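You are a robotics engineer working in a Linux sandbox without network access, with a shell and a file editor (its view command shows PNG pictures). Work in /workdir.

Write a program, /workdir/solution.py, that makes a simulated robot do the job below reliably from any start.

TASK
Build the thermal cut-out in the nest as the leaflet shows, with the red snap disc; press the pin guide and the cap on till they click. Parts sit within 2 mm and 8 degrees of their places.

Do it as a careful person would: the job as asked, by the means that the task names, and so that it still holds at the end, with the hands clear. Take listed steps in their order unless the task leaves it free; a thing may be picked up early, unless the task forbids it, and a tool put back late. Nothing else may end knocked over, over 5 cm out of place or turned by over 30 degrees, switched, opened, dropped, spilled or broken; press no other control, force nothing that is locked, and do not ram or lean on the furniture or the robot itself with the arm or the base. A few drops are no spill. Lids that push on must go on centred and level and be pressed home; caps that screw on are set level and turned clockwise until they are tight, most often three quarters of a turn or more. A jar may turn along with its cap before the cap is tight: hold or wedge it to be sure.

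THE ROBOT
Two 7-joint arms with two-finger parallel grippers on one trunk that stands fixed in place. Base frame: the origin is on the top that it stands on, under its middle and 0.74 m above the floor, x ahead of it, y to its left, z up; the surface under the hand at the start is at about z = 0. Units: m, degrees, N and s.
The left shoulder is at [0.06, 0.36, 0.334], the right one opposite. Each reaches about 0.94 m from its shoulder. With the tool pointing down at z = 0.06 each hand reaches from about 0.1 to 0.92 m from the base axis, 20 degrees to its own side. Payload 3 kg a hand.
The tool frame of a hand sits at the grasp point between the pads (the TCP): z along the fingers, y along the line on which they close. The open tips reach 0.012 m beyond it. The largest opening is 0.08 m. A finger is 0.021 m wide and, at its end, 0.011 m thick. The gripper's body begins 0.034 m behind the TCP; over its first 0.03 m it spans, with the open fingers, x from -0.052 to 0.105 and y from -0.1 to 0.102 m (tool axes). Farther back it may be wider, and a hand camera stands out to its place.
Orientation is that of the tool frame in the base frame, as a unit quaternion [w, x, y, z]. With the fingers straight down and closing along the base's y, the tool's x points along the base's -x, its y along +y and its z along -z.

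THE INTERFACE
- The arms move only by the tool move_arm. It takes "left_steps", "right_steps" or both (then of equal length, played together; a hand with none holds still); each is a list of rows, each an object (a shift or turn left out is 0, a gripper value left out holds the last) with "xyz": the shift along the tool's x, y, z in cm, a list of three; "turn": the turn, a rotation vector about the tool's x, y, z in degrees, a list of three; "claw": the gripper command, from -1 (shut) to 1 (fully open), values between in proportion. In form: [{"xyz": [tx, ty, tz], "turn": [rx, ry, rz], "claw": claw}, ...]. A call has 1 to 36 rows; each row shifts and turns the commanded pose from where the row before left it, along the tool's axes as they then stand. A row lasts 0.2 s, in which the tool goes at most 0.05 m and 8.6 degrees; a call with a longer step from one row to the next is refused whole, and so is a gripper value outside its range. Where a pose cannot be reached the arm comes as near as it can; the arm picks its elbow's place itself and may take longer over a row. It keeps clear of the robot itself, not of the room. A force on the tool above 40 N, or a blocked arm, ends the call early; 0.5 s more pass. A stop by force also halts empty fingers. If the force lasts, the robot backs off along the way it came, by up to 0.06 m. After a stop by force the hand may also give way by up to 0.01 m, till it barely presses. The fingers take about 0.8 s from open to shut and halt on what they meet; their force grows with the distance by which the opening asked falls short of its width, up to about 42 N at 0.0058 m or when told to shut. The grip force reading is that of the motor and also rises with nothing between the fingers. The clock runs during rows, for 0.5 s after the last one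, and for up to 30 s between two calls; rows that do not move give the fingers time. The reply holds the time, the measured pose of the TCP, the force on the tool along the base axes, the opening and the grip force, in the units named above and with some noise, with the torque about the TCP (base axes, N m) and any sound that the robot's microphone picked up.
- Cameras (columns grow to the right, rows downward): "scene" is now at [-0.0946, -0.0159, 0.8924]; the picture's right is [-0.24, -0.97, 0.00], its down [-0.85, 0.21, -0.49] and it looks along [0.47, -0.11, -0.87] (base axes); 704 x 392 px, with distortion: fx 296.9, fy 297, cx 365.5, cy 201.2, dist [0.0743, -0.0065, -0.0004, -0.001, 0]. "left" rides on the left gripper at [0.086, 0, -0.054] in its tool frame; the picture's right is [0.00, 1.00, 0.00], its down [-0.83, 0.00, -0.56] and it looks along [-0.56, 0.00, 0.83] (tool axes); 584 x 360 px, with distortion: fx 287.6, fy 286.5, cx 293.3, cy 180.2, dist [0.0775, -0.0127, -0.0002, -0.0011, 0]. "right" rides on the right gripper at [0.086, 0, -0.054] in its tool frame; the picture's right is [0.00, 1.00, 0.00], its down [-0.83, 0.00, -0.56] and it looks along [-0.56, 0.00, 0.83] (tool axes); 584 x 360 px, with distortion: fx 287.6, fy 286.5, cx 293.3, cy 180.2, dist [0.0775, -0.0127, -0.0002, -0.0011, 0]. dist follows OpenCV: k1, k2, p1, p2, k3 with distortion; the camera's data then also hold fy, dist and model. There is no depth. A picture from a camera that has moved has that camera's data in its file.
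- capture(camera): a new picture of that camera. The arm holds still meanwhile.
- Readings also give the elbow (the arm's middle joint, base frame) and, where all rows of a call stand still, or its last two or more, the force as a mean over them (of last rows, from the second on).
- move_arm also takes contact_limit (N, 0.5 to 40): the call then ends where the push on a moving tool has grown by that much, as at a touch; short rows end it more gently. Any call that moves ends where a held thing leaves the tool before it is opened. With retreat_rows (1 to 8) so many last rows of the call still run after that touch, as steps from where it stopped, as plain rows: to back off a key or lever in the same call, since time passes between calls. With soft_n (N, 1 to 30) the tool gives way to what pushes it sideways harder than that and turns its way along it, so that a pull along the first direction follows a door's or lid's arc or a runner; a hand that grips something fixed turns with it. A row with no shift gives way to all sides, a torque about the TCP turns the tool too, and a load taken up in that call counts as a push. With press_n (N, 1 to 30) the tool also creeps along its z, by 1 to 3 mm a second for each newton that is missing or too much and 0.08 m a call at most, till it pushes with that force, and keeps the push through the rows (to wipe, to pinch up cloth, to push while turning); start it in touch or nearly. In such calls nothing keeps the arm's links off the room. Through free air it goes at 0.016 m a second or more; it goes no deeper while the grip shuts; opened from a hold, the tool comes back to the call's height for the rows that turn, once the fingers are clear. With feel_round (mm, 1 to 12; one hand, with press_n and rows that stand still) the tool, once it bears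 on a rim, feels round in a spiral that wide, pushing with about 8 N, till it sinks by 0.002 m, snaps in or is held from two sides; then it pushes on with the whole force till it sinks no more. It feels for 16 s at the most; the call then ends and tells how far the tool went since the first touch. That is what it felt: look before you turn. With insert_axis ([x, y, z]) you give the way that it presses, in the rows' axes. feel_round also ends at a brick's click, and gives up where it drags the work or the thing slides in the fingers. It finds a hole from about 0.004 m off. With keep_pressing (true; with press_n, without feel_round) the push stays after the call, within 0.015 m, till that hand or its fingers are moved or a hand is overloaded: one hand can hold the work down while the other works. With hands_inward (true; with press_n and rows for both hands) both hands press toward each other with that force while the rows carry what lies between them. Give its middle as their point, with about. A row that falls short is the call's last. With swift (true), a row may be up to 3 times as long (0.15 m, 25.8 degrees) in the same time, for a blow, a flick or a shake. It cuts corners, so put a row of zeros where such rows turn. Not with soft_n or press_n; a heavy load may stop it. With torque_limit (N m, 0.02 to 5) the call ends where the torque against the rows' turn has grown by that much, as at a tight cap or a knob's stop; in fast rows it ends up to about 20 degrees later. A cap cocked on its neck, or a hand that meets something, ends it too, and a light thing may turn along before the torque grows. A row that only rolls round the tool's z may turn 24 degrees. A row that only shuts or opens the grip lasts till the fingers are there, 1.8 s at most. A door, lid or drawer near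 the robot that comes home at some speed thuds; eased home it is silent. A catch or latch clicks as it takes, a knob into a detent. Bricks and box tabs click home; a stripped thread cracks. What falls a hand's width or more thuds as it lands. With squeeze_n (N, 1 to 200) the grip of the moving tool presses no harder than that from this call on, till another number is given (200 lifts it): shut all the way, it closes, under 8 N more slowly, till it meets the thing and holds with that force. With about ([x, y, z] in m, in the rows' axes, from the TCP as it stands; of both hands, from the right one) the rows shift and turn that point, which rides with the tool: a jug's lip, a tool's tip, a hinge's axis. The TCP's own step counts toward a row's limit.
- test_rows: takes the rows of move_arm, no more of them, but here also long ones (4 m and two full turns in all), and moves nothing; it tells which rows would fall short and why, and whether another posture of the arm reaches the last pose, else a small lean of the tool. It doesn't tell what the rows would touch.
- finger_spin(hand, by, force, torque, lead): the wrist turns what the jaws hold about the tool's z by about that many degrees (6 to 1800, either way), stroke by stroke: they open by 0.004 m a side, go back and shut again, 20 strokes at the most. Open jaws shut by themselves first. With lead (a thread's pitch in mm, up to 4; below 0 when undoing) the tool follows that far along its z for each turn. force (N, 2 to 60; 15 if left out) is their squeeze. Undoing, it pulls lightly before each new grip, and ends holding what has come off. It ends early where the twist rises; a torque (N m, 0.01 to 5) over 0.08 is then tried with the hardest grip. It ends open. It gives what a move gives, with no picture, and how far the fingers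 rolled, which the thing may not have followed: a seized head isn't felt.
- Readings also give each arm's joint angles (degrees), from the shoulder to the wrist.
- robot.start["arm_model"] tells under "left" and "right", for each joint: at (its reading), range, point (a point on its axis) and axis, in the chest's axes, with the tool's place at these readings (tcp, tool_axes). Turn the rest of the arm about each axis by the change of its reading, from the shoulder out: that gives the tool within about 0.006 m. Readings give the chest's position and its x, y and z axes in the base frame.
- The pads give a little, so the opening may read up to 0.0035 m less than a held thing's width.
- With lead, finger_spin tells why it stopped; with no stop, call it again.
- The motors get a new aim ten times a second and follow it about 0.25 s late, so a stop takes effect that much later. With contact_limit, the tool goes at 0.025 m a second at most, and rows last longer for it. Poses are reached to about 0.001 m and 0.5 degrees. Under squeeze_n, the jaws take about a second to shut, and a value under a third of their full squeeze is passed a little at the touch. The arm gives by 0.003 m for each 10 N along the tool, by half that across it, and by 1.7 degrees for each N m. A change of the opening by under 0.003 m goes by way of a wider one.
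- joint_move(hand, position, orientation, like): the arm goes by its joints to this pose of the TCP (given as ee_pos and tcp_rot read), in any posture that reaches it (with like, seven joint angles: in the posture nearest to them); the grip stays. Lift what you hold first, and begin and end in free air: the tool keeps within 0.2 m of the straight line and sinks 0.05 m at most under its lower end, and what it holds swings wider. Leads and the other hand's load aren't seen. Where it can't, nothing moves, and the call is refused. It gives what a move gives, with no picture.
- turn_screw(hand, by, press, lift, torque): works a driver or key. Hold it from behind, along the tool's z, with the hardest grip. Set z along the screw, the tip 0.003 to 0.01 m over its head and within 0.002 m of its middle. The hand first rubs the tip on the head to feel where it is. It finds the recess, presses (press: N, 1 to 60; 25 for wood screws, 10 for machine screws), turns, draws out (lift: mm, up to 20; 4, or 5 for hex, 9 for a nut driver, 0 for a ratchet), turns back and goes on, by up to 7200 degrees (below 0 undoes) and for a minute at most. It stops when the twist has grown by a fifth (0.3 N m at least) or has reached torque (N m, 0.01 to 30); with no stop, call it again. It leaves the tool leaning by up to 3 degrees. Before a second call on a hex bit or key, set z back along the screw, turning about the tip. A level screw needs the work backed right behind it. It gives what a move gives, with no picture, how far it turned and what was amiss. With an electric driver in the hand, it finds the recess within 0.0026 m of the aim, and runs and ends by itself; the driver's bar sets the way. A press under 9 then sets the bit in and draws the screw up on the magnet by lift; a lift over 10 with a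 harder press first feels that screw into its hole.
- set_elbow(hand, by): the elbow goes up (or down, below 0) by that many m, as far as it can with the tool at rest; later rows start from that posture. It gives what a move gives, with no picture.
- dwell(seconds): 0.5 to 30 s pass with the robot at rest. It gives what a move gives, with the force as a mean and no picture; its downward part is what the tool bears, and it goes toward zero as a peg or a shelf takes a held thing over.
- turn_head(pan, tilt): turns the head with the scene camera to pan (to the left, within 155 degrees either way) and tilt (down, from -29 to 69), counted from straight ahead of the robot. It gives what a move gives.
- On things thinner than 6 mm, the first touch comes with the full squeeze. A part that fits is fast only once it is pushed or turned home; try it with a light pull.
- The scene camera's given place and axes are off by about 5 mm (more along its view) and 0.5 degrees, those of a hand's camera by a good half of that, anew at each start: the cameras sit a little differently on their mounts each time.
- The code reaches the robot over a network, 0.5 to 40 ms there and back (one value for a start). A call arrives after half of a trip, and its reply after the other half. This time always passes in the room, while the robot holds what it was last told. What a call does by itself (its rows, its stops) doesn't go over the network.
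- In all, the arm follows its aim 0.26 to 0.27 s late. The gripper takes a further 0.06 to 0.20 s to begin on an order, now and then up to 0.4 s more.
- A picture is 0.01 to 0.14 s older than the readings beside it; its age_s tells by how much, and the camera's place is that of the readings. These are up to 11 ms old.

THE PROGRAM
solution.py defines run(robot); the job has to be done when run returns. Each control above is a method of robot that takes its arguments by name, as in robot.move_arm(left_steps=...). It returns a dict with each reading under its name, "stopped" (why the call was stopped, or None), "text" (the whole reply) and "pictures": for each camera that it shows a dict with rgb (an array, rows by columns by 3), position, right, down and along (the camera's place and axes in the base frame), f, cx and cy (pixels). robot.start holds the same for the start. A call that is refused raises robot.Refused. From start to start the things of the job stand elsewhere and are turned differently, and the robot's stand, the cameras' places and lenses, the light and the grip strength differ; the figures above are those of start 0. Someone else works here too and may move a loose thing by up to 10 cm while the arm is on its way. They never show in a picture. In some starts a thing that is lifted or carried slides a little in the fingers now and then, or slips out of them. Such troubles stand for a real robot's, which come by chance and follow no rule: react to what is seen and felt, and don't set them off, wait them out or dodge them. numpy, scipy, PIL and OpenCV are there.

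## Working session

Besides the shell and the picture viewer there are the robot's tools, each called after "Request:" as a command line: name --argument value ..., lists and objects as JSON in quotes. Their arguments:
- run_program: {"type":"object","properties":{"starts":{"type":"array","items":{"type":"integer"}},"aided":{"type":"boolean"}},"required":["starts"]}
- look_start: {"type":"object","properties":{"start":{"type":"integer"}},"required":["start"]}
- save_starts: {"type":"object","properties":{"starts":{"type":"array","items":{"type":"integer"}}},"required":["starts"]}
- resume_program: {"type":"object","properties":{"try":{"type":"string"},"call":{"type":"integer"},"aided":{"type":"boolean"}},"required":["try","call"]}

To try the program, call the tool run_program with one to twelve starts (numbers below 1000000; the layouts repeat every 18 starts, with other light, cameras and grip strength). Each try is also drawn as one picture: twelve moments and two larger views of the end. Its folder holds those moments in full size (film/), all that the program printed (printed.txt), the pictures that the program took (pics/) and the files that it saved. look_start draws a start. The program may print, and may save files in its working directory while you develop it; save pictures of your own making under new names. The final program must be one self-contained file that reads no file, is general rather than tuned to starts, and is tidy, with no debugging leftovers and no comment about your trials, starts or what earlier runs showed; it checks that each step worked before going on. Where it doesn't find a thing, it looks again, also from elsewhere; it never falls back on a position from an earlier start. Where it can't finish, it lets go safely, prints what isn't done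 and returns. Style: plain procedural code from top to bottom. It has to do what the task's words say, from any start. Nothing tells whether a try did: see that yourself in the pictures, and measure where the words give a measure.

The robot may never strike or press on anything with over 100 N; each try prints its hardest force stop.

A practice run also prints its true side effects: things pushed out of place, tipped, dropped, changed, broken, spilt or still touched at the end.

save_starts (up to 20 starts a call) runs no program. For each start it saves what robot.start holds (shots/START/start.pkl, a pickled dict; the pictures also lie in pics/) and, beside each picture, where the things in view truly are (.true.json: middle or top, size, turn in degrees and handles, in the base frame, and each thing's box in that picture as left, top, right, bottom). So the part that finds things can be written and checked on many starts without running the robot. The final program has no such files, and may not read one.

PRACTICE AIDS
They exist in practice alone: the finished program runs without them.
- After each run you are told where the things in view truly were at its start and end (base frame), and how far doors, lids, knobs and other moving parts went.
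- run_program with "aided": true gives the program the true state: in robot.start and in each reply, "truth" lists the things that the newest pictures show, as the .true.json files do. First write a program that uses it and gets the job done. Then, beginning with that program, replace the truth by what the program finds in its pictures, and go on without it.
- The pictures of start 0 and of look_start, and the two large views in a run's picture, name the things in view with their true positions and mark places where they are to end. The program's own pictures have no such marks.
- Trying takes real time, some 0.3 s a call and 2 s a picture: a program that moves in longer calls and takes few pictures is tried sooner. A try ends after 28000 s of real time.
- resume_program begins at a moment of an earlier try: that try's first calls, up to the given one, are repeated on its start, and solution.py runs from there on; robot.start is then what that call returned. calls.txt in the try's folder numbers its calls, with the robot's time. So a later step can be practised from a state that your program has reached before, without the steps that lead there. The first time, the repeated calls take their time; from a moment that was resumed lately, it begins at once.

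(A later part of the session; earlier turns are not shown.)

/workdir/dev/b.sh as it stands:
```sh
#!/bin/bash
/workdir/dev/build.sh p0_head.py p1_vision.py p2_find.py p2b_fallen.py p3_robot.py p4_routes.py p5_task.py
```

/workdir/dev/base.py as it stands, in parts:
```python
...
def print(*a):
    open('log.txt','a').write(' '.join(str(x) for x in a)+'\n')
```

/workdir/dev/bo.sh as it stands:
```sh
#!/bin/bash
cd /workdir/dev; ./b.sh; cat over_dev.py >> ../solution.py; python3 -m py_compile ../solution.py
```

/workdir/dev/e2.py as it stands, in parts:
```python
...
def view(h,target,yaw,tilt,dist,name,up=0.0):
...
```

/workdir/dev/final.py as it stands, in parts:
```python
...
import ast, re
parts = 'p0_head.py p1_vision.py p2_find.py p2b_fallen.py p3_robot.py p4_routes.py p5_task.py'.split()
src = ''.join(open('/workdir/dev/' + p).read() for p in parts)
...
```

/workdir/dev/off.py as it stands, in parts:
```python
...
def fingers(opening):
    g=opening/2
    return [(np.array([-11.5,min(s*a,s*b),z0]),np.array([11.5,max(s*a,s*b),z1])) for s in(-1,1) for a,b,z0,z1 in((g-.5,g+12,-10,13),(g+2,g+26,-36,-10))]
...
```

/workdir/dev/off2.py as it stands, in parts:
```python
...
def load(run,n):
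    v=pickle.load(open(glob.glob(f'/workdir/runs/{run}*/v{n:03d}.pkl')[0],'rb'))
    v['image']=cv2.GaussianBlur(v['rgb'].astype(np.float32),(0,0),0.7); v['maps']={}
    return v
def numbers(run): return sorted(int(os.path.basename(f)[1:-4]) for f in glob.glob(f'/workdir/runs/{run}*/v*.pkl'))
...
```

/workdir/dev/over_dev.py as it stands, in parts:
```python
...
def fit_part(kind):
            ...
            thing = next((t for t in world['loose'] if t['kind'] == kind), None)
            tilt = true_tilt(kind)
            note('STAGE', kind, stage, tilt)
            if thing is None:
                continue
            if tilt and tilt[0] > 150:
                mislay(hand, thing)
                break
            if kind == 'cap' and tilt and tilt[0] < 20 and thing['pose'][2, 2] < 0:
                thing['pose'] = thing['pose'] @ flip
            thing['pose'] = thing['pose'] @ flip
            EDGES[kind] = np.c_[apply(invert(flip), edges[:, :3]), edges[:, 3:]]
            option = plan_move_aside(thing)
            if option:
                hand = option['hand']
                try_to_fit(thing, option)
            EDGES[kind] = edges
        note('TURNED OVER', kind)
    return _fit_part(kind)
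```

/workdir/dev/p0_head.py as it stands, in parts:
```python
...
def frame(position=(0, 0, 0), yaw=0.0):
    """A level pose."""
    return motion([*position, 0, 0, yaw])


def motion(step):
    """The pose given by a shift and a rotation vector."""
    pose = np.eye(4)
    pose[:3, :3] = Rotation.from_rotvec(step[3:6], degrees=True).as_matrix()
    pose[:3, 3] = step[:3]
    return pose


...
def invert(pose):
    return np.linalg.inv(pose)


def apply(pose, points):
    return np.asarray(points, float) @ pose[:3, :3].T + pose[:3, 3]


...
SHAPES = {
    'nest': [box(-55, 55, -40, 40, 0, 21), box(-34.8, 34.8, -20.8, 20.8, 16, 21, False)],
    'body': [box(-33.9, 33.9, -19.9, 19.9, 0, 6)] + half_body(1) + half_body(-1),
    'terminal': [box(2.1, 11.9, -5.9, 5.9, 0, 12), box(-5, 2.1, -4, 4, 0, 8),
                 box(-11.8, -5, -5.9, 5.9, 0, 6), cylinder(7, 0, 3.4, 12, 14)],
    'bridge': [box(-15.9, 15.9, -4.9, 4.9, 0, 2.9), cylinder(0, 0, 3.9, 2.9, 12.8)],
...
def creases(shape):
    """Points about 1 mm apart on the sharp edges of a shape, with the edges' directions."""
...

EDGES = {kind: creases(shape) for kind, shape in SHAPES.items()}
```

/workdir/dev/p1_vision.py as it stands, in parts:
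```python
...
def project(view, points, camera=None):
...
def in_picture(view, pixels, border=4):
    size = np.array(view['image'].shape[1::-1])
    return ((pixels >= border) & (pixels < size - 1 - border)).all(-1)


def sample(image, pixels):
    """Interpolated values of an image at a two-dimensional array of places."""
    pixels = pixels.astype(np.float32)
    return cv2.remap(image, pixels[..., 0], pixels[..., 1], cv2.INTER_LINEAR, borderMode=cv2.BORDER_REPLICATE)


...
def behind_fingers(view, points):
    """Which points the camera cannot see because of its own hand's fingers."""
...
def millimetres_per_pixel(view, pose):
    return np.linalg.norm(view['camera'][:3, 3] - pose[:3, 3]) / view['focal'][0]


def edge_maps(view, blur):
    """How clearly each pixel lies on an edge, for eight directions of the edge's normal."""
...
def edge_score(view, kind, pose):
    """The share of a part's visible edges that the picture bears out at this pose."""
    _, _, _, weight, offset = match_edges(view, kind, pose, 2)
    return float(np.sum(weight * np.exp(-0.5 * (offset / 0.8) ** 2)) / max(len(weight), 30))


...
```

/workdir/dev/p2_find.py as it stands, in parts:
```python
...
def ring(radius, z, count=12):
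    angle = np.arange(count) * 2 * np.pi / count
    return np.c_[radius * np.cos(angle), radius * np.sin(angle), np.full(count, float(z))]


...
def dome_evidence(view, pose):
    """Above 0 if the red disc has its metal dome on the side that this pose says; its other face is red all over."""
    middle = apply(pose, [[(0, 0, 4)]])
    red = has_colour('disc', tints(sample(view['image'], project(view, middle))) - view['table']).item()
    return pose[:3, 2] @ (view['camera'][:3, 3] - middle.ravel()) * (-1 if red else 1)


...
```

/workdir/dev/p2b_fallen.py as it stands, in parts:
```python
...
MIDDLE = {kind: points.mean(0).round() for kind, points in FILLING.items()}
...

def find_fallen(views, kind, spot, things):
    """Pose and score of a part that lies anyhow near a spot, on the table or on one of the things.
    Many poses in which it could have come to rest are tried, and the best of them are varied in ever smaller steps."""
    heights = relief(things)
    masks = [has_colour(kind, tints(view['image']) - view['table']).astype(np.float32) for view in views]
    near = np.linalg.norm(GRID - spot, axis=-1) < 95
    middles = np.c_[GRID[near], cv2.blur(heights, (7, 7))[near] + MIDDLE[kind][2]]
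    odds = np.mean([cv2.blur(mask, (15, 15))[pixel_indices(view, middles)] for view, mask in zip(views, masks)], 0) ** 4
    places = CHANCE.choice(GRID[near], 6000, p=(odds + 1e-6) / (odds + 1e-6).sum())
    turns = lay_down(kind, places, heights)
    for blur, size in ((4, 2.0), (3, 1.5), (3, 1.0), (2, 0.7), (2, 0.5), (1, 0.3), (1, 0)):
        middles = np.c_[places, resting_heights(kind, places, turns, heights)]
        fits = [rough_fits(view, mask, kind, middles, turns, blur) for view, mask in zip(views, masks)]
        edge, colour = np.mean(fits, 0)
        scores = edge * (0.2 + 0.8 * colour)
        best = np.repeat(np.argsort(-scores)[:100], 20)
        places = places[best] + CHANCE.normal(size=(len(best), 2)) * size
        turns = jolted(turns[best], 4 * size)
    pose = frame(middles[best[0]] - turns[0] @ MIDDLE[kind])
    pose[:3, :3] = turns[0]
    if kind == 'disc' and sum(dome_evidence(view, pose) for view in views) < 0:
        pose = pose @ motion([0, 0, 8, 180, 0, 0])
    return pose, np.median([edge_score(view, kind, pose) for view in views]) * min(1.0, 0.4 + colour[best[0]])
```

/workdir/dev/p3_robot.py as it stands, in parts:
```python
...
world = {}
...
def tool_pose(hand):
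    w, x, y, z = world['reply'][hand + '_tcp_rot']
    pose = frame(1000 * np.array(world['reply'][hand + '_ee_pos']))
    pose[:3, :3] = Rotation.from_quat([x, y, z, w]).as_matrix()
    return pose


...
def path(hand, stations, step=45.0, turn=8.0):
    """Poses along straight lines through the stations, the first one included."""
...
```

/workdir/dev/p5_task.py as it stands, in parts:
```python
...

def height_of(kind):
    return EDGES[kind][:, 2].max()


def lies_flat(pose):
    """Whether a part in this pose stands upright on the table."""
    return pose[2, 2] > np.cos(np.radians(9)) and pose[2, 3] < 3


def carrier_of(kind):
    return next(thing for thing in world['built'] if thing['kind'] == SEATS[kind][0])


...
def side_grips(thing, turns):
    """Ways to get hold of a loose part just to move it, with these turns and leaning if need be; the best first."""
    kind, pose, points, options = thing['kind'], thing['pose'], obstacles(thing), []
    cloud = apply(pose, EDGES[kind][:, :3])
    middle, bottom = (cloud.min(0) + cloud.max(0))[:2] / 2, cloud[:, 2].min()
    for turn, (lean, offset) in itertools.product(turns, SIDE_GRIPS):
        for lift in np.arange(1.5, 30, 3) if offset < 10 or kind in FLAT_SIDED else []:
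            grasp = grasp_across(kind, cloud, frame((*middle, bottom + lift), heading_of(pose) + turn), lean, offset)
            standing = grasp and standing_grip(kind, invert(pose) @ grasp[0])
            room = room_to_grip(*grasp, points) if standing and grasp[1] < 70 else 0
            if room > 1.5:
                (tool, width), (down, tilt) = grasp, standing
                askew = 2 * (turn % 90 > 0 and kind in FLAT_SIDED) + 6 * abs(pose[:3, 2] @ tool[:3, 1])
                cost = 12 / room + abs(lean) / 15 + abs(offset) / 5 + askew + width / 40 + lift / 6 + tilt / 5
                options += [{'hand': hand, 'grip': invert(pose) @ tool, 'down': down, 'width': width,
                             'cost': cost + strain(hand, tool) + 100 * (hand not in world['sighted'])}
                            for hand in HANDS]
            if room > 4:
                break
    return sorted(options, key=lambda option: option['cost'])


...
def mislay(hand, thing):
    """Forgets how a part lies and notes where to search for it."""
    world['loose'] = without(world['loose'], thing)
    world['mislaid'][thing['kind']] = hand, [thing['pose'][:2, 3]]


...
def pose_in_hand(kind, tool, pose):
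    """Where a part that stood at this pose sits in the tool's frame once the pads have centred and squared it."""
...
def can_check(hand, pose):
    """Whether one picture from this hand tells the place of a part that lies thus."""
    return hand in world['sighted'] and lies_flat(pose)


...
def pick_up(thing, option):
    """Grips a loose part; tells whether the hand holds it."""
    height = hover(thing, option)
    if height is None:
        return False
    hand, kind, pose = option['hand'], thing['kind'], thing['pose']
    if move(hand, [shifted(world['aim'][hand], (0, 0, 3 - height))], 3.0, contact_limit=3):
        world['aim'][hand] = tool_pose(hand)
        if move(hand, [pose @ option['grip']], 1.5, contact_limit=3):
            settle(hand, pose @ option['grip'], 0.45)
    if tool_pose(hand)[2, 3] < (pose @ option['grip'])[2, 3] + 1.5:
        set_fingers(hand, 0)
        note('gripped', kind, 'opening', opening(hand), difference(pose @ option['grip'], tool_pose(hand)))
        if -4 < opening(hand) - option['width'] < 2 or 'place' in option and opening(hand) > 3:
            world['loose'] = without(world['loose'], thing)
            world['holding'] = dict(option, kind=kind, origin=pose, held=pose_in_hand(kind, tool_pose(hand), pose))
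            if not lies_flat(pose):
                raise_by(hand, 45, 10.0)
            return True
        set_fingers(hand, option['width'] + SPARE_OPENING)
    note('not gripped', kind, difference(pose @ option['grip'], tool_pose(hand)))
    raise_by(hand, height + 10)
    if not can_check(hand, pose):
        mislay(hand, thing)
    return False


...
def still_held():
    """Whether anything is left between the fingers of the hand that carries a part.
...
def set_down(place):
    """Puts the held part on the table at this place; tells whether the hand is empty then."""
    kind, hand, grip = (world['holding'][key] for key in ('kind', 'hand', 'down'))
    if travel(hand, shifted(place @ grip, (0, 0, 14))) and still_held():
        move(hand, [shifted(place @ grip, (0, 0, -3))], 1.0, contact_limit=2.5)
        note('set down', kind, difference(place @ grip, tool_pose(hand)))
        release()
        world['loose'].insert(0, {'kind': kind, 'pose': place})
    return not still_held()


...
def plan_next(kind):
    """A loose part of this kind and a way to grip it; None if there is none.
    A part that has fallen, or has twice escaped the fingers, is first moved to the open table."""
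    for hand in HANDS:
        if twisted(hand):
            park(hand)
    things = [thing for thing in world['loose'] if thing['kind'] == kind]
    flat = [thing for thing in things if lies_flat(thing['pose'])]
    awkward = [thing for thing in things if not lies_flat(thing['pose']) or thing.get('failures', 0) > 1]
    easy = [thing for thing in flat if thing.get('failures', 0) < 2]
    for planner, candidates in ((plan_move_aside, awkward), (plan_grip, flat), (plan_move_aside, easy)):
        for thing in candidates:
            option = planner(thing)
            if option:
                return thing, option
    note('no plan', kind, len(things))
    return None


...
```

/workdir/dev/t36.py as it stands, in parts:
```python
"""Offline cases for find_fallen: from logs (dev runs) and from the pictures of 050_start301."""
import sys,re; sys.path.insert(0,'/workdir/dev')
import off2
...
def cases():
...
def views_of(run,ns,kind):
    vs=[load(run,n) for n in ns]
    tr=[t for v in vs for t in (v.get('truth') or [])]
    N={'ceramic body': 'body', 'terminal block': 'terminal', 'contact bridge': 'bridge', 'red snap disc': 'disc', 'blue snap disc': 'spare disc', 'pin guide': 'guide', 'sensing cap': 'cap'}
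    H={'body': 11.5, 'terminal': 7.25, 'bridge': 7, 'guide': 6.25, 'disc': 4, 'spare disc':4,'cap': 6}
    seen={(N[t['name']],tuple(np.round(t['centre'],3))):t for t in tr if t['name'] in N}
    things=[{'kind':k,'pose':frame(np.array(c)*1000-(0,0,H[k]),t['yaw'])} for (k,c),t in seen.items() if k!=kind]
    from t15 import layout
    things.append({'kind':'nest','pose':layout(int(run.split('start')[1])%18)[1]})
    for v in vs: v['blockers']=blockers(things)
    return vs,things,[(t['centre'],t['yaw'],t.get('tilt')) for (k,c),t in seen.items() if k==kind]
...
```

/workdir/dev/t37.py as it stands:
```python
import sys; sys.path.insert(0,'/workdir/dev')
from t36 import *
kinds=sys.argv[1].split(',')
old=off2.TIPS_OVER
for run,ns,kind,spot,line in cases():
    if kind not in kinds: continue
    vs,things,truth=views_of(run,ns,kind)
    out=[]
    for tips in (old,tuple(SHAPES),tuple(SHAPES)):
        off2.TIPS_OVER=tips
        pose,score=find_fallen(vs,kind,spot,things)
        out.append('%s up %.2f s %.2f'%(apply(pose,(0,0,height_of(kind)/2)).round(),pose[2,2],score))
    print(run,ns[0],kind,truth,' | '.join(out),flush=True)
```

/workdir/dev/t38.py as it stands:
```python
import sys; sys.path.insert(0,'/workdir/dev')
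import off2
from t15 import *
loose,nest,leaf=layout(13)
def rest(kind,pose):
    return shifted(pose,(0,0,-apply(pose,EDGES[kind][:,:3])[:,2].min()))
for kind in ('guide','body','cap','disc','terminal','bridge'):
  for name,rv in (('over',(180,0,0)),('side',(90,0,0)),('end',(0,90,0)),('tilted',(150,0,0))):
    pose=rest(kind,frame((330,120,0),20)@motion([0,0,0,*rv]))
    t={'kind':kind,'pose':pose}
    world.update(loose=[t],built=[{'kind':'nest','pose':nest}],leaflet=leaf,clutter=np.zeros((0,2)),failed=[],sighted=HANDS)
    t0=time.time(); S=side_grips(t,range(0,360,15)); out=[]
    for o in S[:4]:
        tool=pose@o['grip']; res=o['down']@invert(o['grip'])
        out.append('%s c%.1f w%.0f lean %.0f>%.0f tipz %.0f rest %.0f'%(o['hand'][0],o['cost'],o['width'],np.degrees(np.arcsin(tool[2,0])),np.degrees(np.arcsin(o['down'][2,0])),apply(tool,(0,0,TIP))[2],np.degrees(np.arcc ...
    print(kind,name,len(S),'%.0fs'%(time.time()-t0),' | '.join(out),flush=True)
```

View /workdir/m1.png

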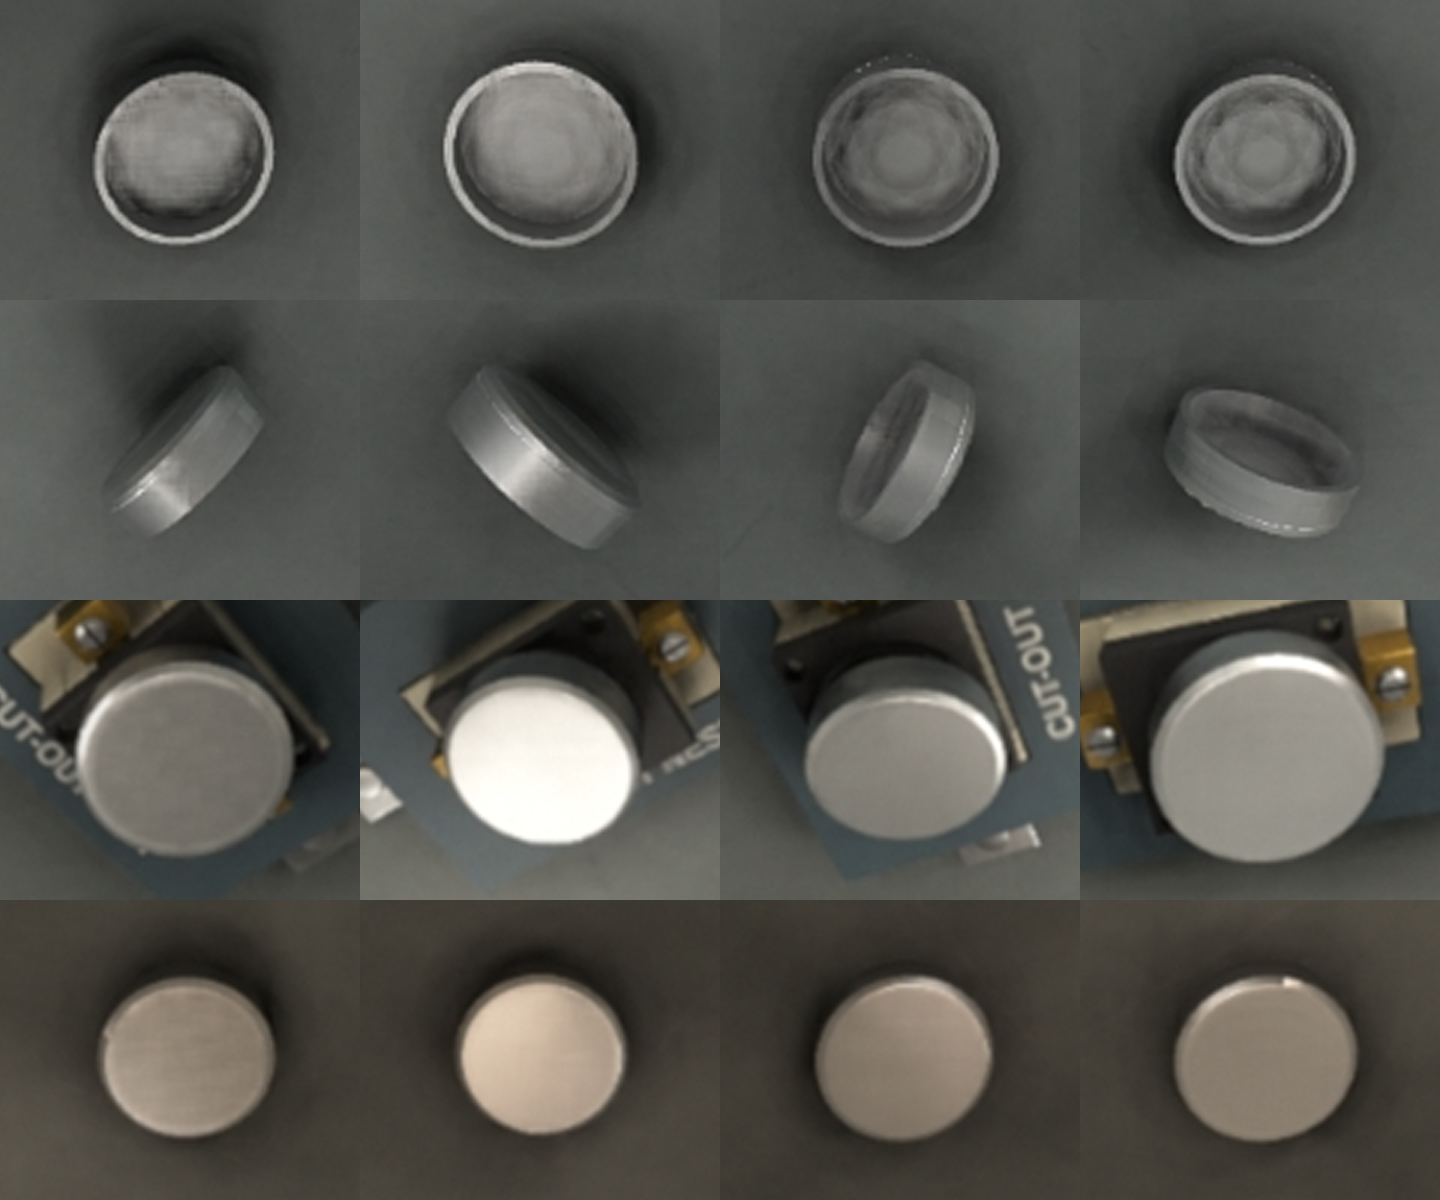

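```bash
cd /workdir; cat > dev/t40.py <<'EOF'
import sys; sys.path.insert(0,'/workdir/dev')
from t36 import *
def measures(view,pose):
    ray=view['camera'][:3,3]-apply(pose,(0,0,6)); facing=pose[:3,2]@ray/np.linalg.norm(ray)
    z=12.1*(facing>0)
    rings=np.array([ring(r,z,24) for r in (4,7,10,13,16)])
    px=project(view,apply(pose,rings))
    lv=np.log(sample(view['image'],px).mean(2)+20)
    e=sample(edge_maps(view,1).max(0),px)
    second=np.abs(np.diff(lv,2,axis=0)).mean()
    return facing,e[2:].mean(),second,np.abs(np.diff(lv,axis=0)).mean()
for run,ns,kind,spot,line in cases():
    if kind!='cap': continue
    vs,things,truth=views_of(run,ns,kind)
    pose,score=find_fallen(vs,kind,spot,things)
    print(run,ns[0],truth[0][2],'up %.2f s %.2f'%(pose[2,2],score),' | '.join('%.2f e%.2f s%.3f d%.3f'%measures(v,pose) for v in vs),flush=True)
rows=[]
for d in sorted(glob.glob('runs/04[159]_start*')):
    run=d[5:]
    for n in numbers(run)[-14:]:
        v=load(run,n)
        for t in v.get('truth') or []:
            if t['name']=='sensing cap' and t['tilt']<2 and t['centre'][2]<0.008:
                pose=frame((t['centre'][0]*1000,t['centre'][1]*1000,0))
                if in_picture(v,project(v,apply(pose,ring(22,12)))).all() and not behind_fingers(v,apply(pose,ring(17,12))).any() and millimetres_per_pixel(v,pose)<0.9:
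                    rows.append(measures(v,pose))
rows=np.array(rows); np.set_printoptions(precision=3); print(len(rows)); print(np.percentile(rows,(5,50,90,97,100),axis=0))
EOF
python3 dev/t40.py
```

```text
030_start39 788 0 up 1.00 s 0.56 0.89 e0.09 s0.007 d0.011 | 0.83 e0.15 s0.010 d0.020 | 0.84 e0.11 s0.020 d0.013 | 0.90 e0.10 s0.009 d0.013
030_start39 889 0 up 1.00 s 0.58 0.86 e0.09 s0.005 d0.009 | 0.88 e0.18 s0.011 d0.024 | 0.88 e0.14 s0.020 d0.016 | 0.87 e0.06 s0.008 d0.005
034_start137 480 7 up -1.00 s 0.55 -0.88 e0.10 s0.012 d0.011 | -0.84 e0.23 s0.035 d0.034 | -0.80 e0.14 s0.013 d0.017 | -0.88 e0.05 s0.006 d0.005
045_start180 473 0 up 1.00 s 0.56 0.89 e0.17 s0.015 d0.017 | 0.91 e0.15 s0.008 d0.017 | 0.92 e0.13 s0.010 d0.016 | 0.91 e0.06 s0.007 d0.006
049_start181 628 8 up -0.99 s 0.75 -0.92 e0.16 s0.022 d0.016 | -0.84 e0.10 s0.008 d0.011 | -0.77 e0.11 s0.007 d0.012 | -0.87 e0.06 s0.008 d0.007
051_start2 855 0 up 1.00 s 0.61 0.93 e0.15 s0.013 d0.016 | 0.92 e0.11 s0.012 d0.011 | 0.93 e0.08 s0.010 d0.008 | 0.91 e0.06 s0.006 d0.004
051_start2 907 90 up -0.38 s 0.24 0.01 e0.67 s0.048 d0.050 | 0.11 e0.37 s0.024 d0.031 | -0.31 e0.21 s0.014 d0.020 | -0.67 e0.33 s0.060 d0.060
051_start2 924 90 up 0.01 s 0.60 0.34 e0.37 s0.023 d0.030 | 0.46 e0.31 s0.022 d0.028 | -0.09 e0.66 s0.060 d0.069 | -0.36 e0.38 s0.061 d0.054
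051_start2 970 180 up -1.00 s 0.63 -0.91 e0.44 s0.119 d0.123 | -0.94 e0.45 s0.142 d0.092 | -0.94 e0.44 s0.123 d0.083 | -0.89 e0.50 s0.203 d0.125
051_start2 987 180 up -1.00 s 0.76 -0.93 e0.45 s0.153 d0.120 | -0.93 e0.41 s0.074 d0.095 | -0.94 e0.45 s0.121 d0.091 | -0.92 e0.51 s0.182 d0.108
051_start2 1039 90 up -0.03 s 0.48 0.13 e0.48 s0.014 d0.030 | 0.19 e0.52 s0.025 d0.040 | -0.32 e0.42 s0.042 d0.039 | -0.44 e0.45 s0.060 d0.068
051_start2 1198 180 up -1.00 s 0.68 -0.89 e0.46 s0.166 d0.135 | -0.90 e0.47 s0.176 d0.116 | -0.91 e0.49 s0.188 d0.120 | -0.94 e0.50 s0.181 d0.106
051_start2 1259 90 up -0.01 s 0.56 0.41 e0.43 s0.047 d0.075 | -0.09 e0.65 s0.036 d0.046 | -0.37 e0.29 s0.028 d0.026 | 0.02 e0.89 s0.049 d0.039
105
[[0.538 0.019 0.002 0.001]
 [0.721 0.081 0.008 0.009]
 [0.91  0.148 0.013 0.023]
 [0.918 0.204 0.02  0.027]
 [0.984 0.231 0.035 0.047]]
```

```bash
cd /workdir/dev; cat > ed52.py <<'EOF'
def sub(f, a, b):
    s = open(f).read()
    assert s.count(a) == 1, (f, a, s.count(a))
    open(f, 'w').write(s.replace(a, b))
sub('p2b_fallen.py', '''def find_fallen(views, kind, spot, things):
''', '''def top_evidence(view, pose):
    """Above 0 if the cap is closed on the side that this pose says; its top looks even, its hollow is shaded."""
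    ray = view['camera'][:3, 3] - apply(pose, MIDDLE['cap'])
    facing = pose[:3, 2] @ ray / np.linalg.norm(ray)
    spots = apply(pose, [ring(radius, height_of('cap') * (facing > 0), 24) for radius in (4, 7, 10, 13, 16)])
    light = np.log(sample(view['image'], project(view, spots)).mean(2) + 20)
    return facing * (0.042 - np.abs(np.diff(light, 2, axis=0)).mean())


def find_fallen(views, kind, spot, things):
''')
sub('p2b_fallen.py', '''    if kind == 'disc' and sum(dome_evidence(view, pose) for view in views) < 0:
        pose = pose @ motion([0, 0, 8, 180, 0, 0])
    return pose, np.median([edge_score(view, kind, pose) for view in views]) * min(1.0, 0.4 + colour[best[0]])
''', '''    score = np.median([edge_score(view, kind, pose) for view in views]) * min(1.0, 0.4 + colour[best[0]])
    evidence = {'disc': dome_evidence, 'cap': top_evidence}.get(kind)
    if evidence and sum(evidence(view, pose) for view in views) < 0:
        pose = pose @ motion([0, 0, height_of(kind), 180, 0, 0])
    return pose, score
''')
sub('p5_task.py', '''def height_of(kind):
    return EDGES[kind][:, 2].max()


''', '')
sub('p0_head.py', '''EDGES = {kind: creases(shape) for kind, shape in SHAPES.items()}
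''', '''EDGES = {kind: creases(shape) for kind, shape in SHAPES.items()}


def height_of(kind):
    return EDGES[kind][:, 2].max()
''')
sub('p5_task.py', '''def carrier_of(kind):
''', '''def is_awkward(thing):
    """Whether a loose part has fallen or has twice escaped the fingers."""
    return not lies_flat(thing['pose']) or thing.get('failures', 0) > 1


def carrier_of(kind):
''')
sub('p5_task.py', '''                cost = 12 / room + abs(lean) / 15 + abs(offset) / 5 + askew + width / 40 + lift / 6 + tilt / 5
''', '''                unsteady = tilt / 5 + apply(down @ invert(tool), cloud)[:, 2].max() / 4
                cost = 12 / room + abs(lean) / 15 + abs(offset) / 5 + askew + width / 40 + lift / 6 + unsteady
''')
sub('p5_task.py', '''            world['holding'] = dict(option, kind=kind, origin=pose, held=pose_in_hand(kind, tool_pose(hand), pose))
''', '''            world['holding'] = dict(option, kind=kind, origin=pose, awkward=is_awkward(thing),
                                    held=pose_in_hand(kind, tool_pose(hand), pose))
''')
sub('p5_task.py', '''    """Puts the held part on the table at this place; tells whether the hand is empty then."""
    kind, hand, grip = (world['holding'][key] for key in ('kind', 'hand', 'down'))
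''', '''    """Puts the held part on the table at this place; tells whether the hand is empty then.
    An awkward part may come to rest any way up, so it has to be looked at from all sides afterwards."""
    kind, hand, grip, awkward = (world['holding'][key] for key in ('kind', 'hand', 'down', 'awkward'))
''')
sub('p5_task.py', '''        world['loose'].insert(0, {'kind': kind, 'pose': place})
    return not still_held()
''', '''        if awkward:
            mislay(hand, {'kind': kind, 'pose': place})
        else:
            world['loose'].insert(0, {'kind': kind, 'pose': place})
    return not still_held()
''')
sub('p5_task.py', '''    A part that has fallen, or has twice escaped the fingers, is first moved to the open table."""
''', '''    An awkward part, or one that is hemmed in, is first moved to the open table."""
''')
sub('p5_task.py', '''    awkward = [thing for thing in things if not lies_flat(thing['pose']) or thing.get('failures', 0) > 1]
    easy = [thing for thing in flat if thing.get('failures', 0) < 2]
''', '''    awkward = [thing for thing in things if is_awkward(thing)]
    easy = [thing for thing in things if not is_awkward(thing)]
''')
sub('p5_task.py', '''    if not can_check(hand, pose):
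        mislay(hand, thing)
    return False
''', '''    if is_awkward(thing) or not can_check(hand, pose):
        mislay(hand, thing)
    return False
''')
EOF
python3 ed52.py; cd ..; python3 dev/final.py; python3 dev/t38.py | grep -E "over|tilted" | cut -c1-150; sed -i 's/^old=off2.TIPS_OVER/old=0/; s/for tips in (old,tuple(SHAPES),tuple(SHAPES)):/for tips in (0,1):/' dev/t37.py; timeout 500 python3 dev/t37.py cap
```

```text
unused top-level: {'run'}
undefined: set()
1682 lines
guide over 826 1s l c33.4 w46 lean -33>57 tipz 7 rest 90 | r c33.7 w46 lean -33>57 tipz 7 rest 90 | l c33.8 w46 lean -33>57 tipz 7 rest 90 | r c34.0 w
guide tilted 720 2s r c30.8 w46 lean -12>48 tipz 4 rest 90 | r c32.5 w46 lean -22>38 tipz 5 rest 90 | r c33.0 w46 lean -22>38 tipz 5 rest 90 | r c33.2
body over 446 2s l c33.9 w68 lean -33>57 tipz 7 rest 90 | r c34.3 w68 lean -33>57 tipz 7 rest 90 | l c34.3 w68 lean -33>57 tipz 7 rest 90 | r c34.6 w6
body tilted 456 3s r c31.4 w68 lean -12>48 tipz 4 rest 90 | r c33.0 w68 lean -22>38 tipz 5 rest 90 | r c33.6 w68 lean -22>38 tipz 5 rest 90 | r c33.8 
cap over 668 1s r c33.0 w41 lean -33>57 tipz 7 rest 90 | r c33.1 w41 lean -33>57 tipz 7 rest 90 | r c33.1 w41 lean -33>57 tipz 7 rest 90 | r c33.2 w41
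cap tilted 436 1s r c31.0 w41 lean -12>48 tipz 4 rest 90 | r c31.8 w42 lean -12>47 tipz 4 rest 90 | r c31.9 w42 lean -12>47 tipz 4 rest 90 | r c32.3 w
disc over 328 1s r c37.7 w30 lean 45>-35 tipz 12 rest 100 | r c37.8 w30 lean 45>-35 tipz 12 rest 100 | r c38.0 w30 lean 45>-35 tipz 12 rest 100 | l c3
disc tilted 292 1s r c28.0 w30 lean -12>48 tipz 4 rest 90 | r c28.8 w31 lean -12>47 tipz 4 rest 90 | r c28.9 w31 lean -12>47 tipz 4 rest 90 | r c29.5 
terminal over 818 1s l c28.3 w24 lean -33>47 tipz 7 rest 100 | r c28.6 w24 lean -33>47 tipz 7 rest 100 | l c28.7 w24 lean -33>47 tipz 7 rest 100 | r c
terminal tilted 522 1s r c25.9 w24 lean -22>38 tipz 5 rest 90 | r c25.9 w24 lean -22>38 tipz 5 rest 90 | r c26.2 w24 lean -30>30 tipz 6 rest 90 | r c2
bridge over 816 1s l c28.2 w32 lean -33>47 tipz 7 rest 100 | l c28.2 w32 lean -33>47 tipz 7 rest 100 | r c28.5 w32 lean -33>47 tipz 7 rest 100 | l c28
bridge tilted 468 1s r c25.9 w32 lean -22>38 tipz 5 rest 90 | r c25.9 w32 lean -22>38 tipz 5 rest 90 | r c26.2 w32 lean -30>30 tipz 6 rest 90 | r c26.
030_start39 788 cap [([0.3, 0.06, 0.05], 37.0, 0)] [300.  60.  50.] up 1.00 s 0.56 | [300.  60.  50.] up 1.00 s 0.57
030_start39 889 cap [([0.3, 0.06, 0.05], 37.0, 0)] [300.  60.  50.] up 1.00 s 0.55 | [300.  60.  49.] up 1.00 s 0.57
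034_start137 480 cap [([0.25, 0.113, 0.052], 79.0, 7)] [250. 113.  52.] up 0.98 s 0.56 | [250. 112.  51.] up 0.99 s 0.56
045_start180 473 cap [([0.415, -0.001, 0.006], 168.0, 0)] [415.  -1.   6.] up 1.00 s 0.57 | [414.  -1.   7.] up 1.00 s 0.56
049_start181 628 cap [([0.251, 0.014, 0.052], -78.0, 8)] [251.  14.  51.] up 0.99 s 0.72 | [250.  14.  51.] up 0.99 s 0.68
051_start2 855 cap [([0.415, -0.167, 0.006], -8.0, 0)] [ 415. -167.    7.] up 1.00 s 0.59 | [ 415. -166.    7.] up 1.00 s 0.60
051_start2 907 cap [([0.374, -0.137, 0.021], 51.0, 90)] [ 374. -136.   21.] up 0.02 s 0.39 | [ 365. -130.   21.] up 0.03 s 0.25
051_start2 924 cap [([0.374, -0.137, 0.021], 51.0, 90)] [ 376. -138.   17.] up -0.82 s 0.20 | [ 374. -137.   21.] up 0.01 s 0.57
051_start2 970 cap [([0.379, -0.14, 0.006], 117.0, 180)] [ 379. -140.    7.] up -1.00 s 0.69 | [ 379. -139.    7.] up -1.00 s 0.63
051_start2 987 cap [([0.379, -0.14, 0.006], 117.0, 180)] [ 379. -140.    7.] up -1.00 s 0.75 | [ 379. -140.    6.] up -1.00 s 0.77
051_start2 1039 cap [([0.267, -0.14, 0.021], 78.0, 90)] [ 268. -140.   21.] up 0.01 s 0.59 | [ 268. -140.   21.] up 0.01 s 0.59
051_start2 1198 cap [([0.32, -0.079, 0.006], 54.0, 180)] [320. -79.   7.] up -1.00 s 0.68 | [320. -79.   7.] up -1.00 s 0.68
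051_start2 1259 cap [([0.379, -0.111, 0.02], 16.0, 90)] [ 379. -112.   21.] up 0.02 s 0.58 | [ 380. -112.   21.] up 0.02 s 0.55
```

```bash
cd /workdir/dev; python3 - <<'EOF'
s=open('p5_task.py').read()
a="    if is_awkward(thing) or not can_check(hand, pose):\n"
assert s.count(a)==1
open('p5_task.py','w').write(s.replace(a,"    if not can_check(hand, pose):\n"))
s=open('over_dev.py').read()
s=s.replace("""            if kind == 'cap' and tilt and tilt[0] < 20 and thing['pose'][2, 2] < 0:
                thing['pose'] = thing['pose'] @ flip
""","")
open('over_dev.py','w').write(s)
EOF
./bo.sh
```

```text
(no output)
```

Request:
run_program --starts '[15,13,9]' --aided true

```text
start 15: the program ran to its end; ended at 949 s after 868 calls; force stops 0; side effects: none; picture: runs/052_start15/film.png
truly, at the start (base frame, m): ceramic body middle [0.282, 0.283, 0.012], turned -37.0 degrees; terminal block middle [0.279, -0.012, 0.007], turned 152.0 degrees; terminal block middle [0.217, -0.05, 0.007], turned -36.0 degrees; red snap disc middle [0.195, 0.099, 0.004], turned -111.0 degrees; pin guide middle [0.479, 0.082, 0.006], turned -179.0 degrees; sensing cap middle [0.415, -0.172, 0.006], turned -42.0 degrees; thumb nut middle [0.44, 0.51, 0.008], turned 90.0 degrees; thumb nut middle [0.38, 0.51, 0.008], turned 90.0 degrees; brass spacer middle [0.44, 0.58, 0.006], turned -90.0 degrees; leaflet middle [0.626, 0.049, 0.133], turned -92.0 degrees; cartridge heater middle [0.308, 0.508, 0.03], turned -90.0 degrees; dial thermometer middle [0.308, 0.57, 0.041], turned -90.0 degrees; brass spacer middle [0.38, 0.58, 0.006], turned -90.0 degrees; ceramic stand-off middle [0.44, 0.645, 0.01], turned -90.0 degrees; ceramic stand-off middle [0.38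, 0.645, 0.01], turned -90.0 degrees; cartridge heater middle [0.308, 0.632, 0.03], turned -90.0 degrees
truly, at the end (base frame, m): ceramic body middle [0.3, 0.109, 0.028], turned 90.0 degrees; terminal block middle [0.301, 0.131, 0.029], turned 90.0 degrees; terminal block middle [0.3, 0.087, 0.029], turned -90.0 degrees; contact bridge middle [0.3, 0.11, 0.035], turned 91.0 degrees; red snap disc middle [0.195, 0.099, 0.004], turned -111.0 degrees; pin guide middle [0.367, -0.05, 0.006], turned -47.0 degrees; sensing cap middle [0.415, -0.172, 0.006], turned -42.0 degrees; dial thermometer middle [0.308, 0.57, 0.041], turned -90.0 degrees; cartridge heater middle [0.308, 0.508, 0.03], turned -90.0 degrees; thumb nut middle [0.38, 0.51, 0.008], turned 90.0 degrees; thumb nut middle [0.44, 0.51, 0.008], turned 90.0 degrees; brass spacer middle [0.38, 0.58, 0.006], turned -90.0 degrees; cartridge heater middle [0.308, 0.632, 0.03], turned -90.0 degrees; sample switch middle [0.252, 0.592, 0.022], turned -90.0 degrees; brass spacer middle [0.44, 0.58, 0.006], turned -90.0 degrees; sample switch middle [0.252, 0.636, 0.022], turned -90.0 degrees
The right arm could not be set upright: it found no way there; nothing moved
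Not done: the guide cannot be put down. Still to be fitted: guide, disc, cap.

start 13: the program ran to its end; ended at 1261 s after 1037 calls; force stops 0; side effects: none; picture: runs/052_start13/film.png
truly, at the start (base frame, m): ceramic body middle [0.116, 0.17, 0.012], turned 133.0 degrees; terminal block middle [0.378, -0.085, 0.007], turned -126.0 degrees; terminal block middle [0.341, -0.313, 0.007], turned -88.0 degrees; contact bridge middle [0.431, -0.15, 0.007], turned 54.0 degrees; red snap disc middle [0.175, -0.123, 0.004], turned 86.0 degrees; pin guide middle [0.435, 0.077, 0.006], turned 75.0 degrees; sensing cap middle [0.419, -0.004, 0.006], turned -96.0 degrees; leaflet middle [0.625, 0.055, 0.133], turned -88.0 degrees; blue snap disc middle [0.42, -0.08, 0.004], turned 90.0 degrees; thumb nut middle [0.44, 0.36, 0.008], turned 90.0 degrees; thumb nut middle [0.38, 0.36, 0.008], turned 90.0 degrees; brass spacer middle [0.44, 0.43, 0.006], turned -90.0 degrees; cartridge heater middle [0.308, 0.358, 0.03], turned -90.0 degrees; brass spacer middle [0.38, 0.43, 0.006], turned -90.0 degrees; dial thermometer middle [0.308, 0.42, 0.041], turned -90.0 degrees; sample switch middle [0.252, 0.354, 0.022], turned -90.0 degrees
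truly, at the end (base frame, m): ceramic body middle [0.3, -0.04, 0.028], turned 90.0 degrees; red snap disc middle [0.3, -0.041, 0.046], turned 117.0 degrees; pin guide middle [0.3, -0.04, 0.04], turned 90.0 degrees; sensing cap middle [0.376, 0.076, 0.006], turned -58.0 degrees; dial thermometer middle [0.308, 0.42, 0.041], turned -90.0 degrees; cartridge heater middle [0.308, 0.358, 0.03], turned -90.0 degrees; cartridge heater middle [0.308, 0.482, 0.03], turned -90.0 degrees; brass spacer middle [0.38, 0.43, 0.006], turned -90.0 degrees; thumb nut middle [0.38, 0.36, 0.008], turned 90.0 degrees; ceramic stand-off middle [0.38, 0.495, 0.01], turned -90.0 degrees; sample switch middle [0.252, 0.354, 0.022], turned -90.0 degrees; brass spacer middle [0.44, 0.43, 0.006], turned -90.0 degrees; thumb nut middle [0.44, 0.36, 0.008], turned 90.0 degrees; ceramic stand-off middle [0.44, 0.495, 0.01], turned -90.0 degrees; finger guard middle [0.44, 0.67, 0.036], turned -90.0 degrees
The left arm could not be set upright: it found no way there; nothing moved
The left arm could not be set upright: it found no way there; nothing moved
Not done: the cap cannot be put down. Still to be fitted: cap.

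start 9: the program ran to its end; ended at 349 s after 315 calls; force stops 0; side effects: none; picture: runs/052_start9/film.png
truly, at the start (base frame, m): ceramic body middle [0.347, 0.204, 0.012], turned 96.0 degrees; terminal block middle [0.319, 0.088, 0.007], turned -97.0 degrees; terminal block middle [0.245, 0.008, 0.007], turned -139.0 degrees; contact bridge middle [0.372, -0.002, 0.007], turned 12.0 degrees; red snap disc middle [0.206, -0.087, 0.004], turned -11.0 degrees; pin guide middle [0.472, 0.009, 0.006], turned 147.0 degrees; sensing cap middle [0.281, -0.184, 0.006], turned 60.0 degrees; leaflet middle [0.622, -0.062, 0.133], turned -91.0 degrees; thumb nut middle [0.44, 0.36, 0.008], turned 90.0 degrees; thumb nut middle [0.38, 0.36, 0.008], turned 90.0 degrees; brass spacer middle [0.44, 0.43, 0.006], turned -90.0 degrees; blue snap disc middle [0.42, -0.08, 0.004], turned 90.0 degrees; brass spacer middle [0.38, 0.43, 0.006], turned -90.0 degrees; cartridge heater middle [0.308, 0.358, 0.03], turned -90.0 degrees; ceramic stand-off middle [0.44, 0.495, 0.01], turned -90.0 degrees; dial thermometer middle [0.308, 0.42, 0.041], turned -90.0 degrees
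truly, at the end (base frame, m): ceramic body middle [0.357, 0.053, 0.012], turned -26.0 degrees; terminal block middle [0.319, 0.089, 0.007], turned -97.0 degrees; terminal block middle [0.245, 0.008, 0.007], turned -139.0 degrees; contact bridge middle [0.372, -0.002, 0.007], turned 12.0 degrees; red snap disc middle [0.206, -0.087, 0.004], turned -11.0 degrees; pin guide middle [0.472, 0.009, 0.006], turned 147.0 degrees; sensing cap middle [0.281, -0.184, 0.006], turned 60.0 degrees; dial thermometer middle [0.308, 0.42, 0.041], turned -90.0 degrees; cartridge heater middle [0.308, 0.482, 0.03], turned -90.0 degrees; cartridge heater middle [0.308, 0.358, 0.03], turned -90.0 degrees; brass spacer middle [0.38, 0.43, 0.006], turned -90.0 degrees; thumb nut middle [0.38, 0.36, 0.008], turned 90.0 degrees; sample switch middle [0.252, 0.398, 0.022], turned -90.0 degrees; ceramic stand-off middle [0.38, 0.495, 0.01], turned -90.0 degrees; sample switch middle [0.252, 0.354, 0.022], turned -90.0 degrees; brass spacer middle [0.44, 0.43, 0.006], turned -90.0 degrees
The left arm could not be set upright: it found no way there; nothing moved
Not done: the body cannot be put down. Still to be fitted: body, terminal, terminal, bridge, guide, disc, cap.
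```

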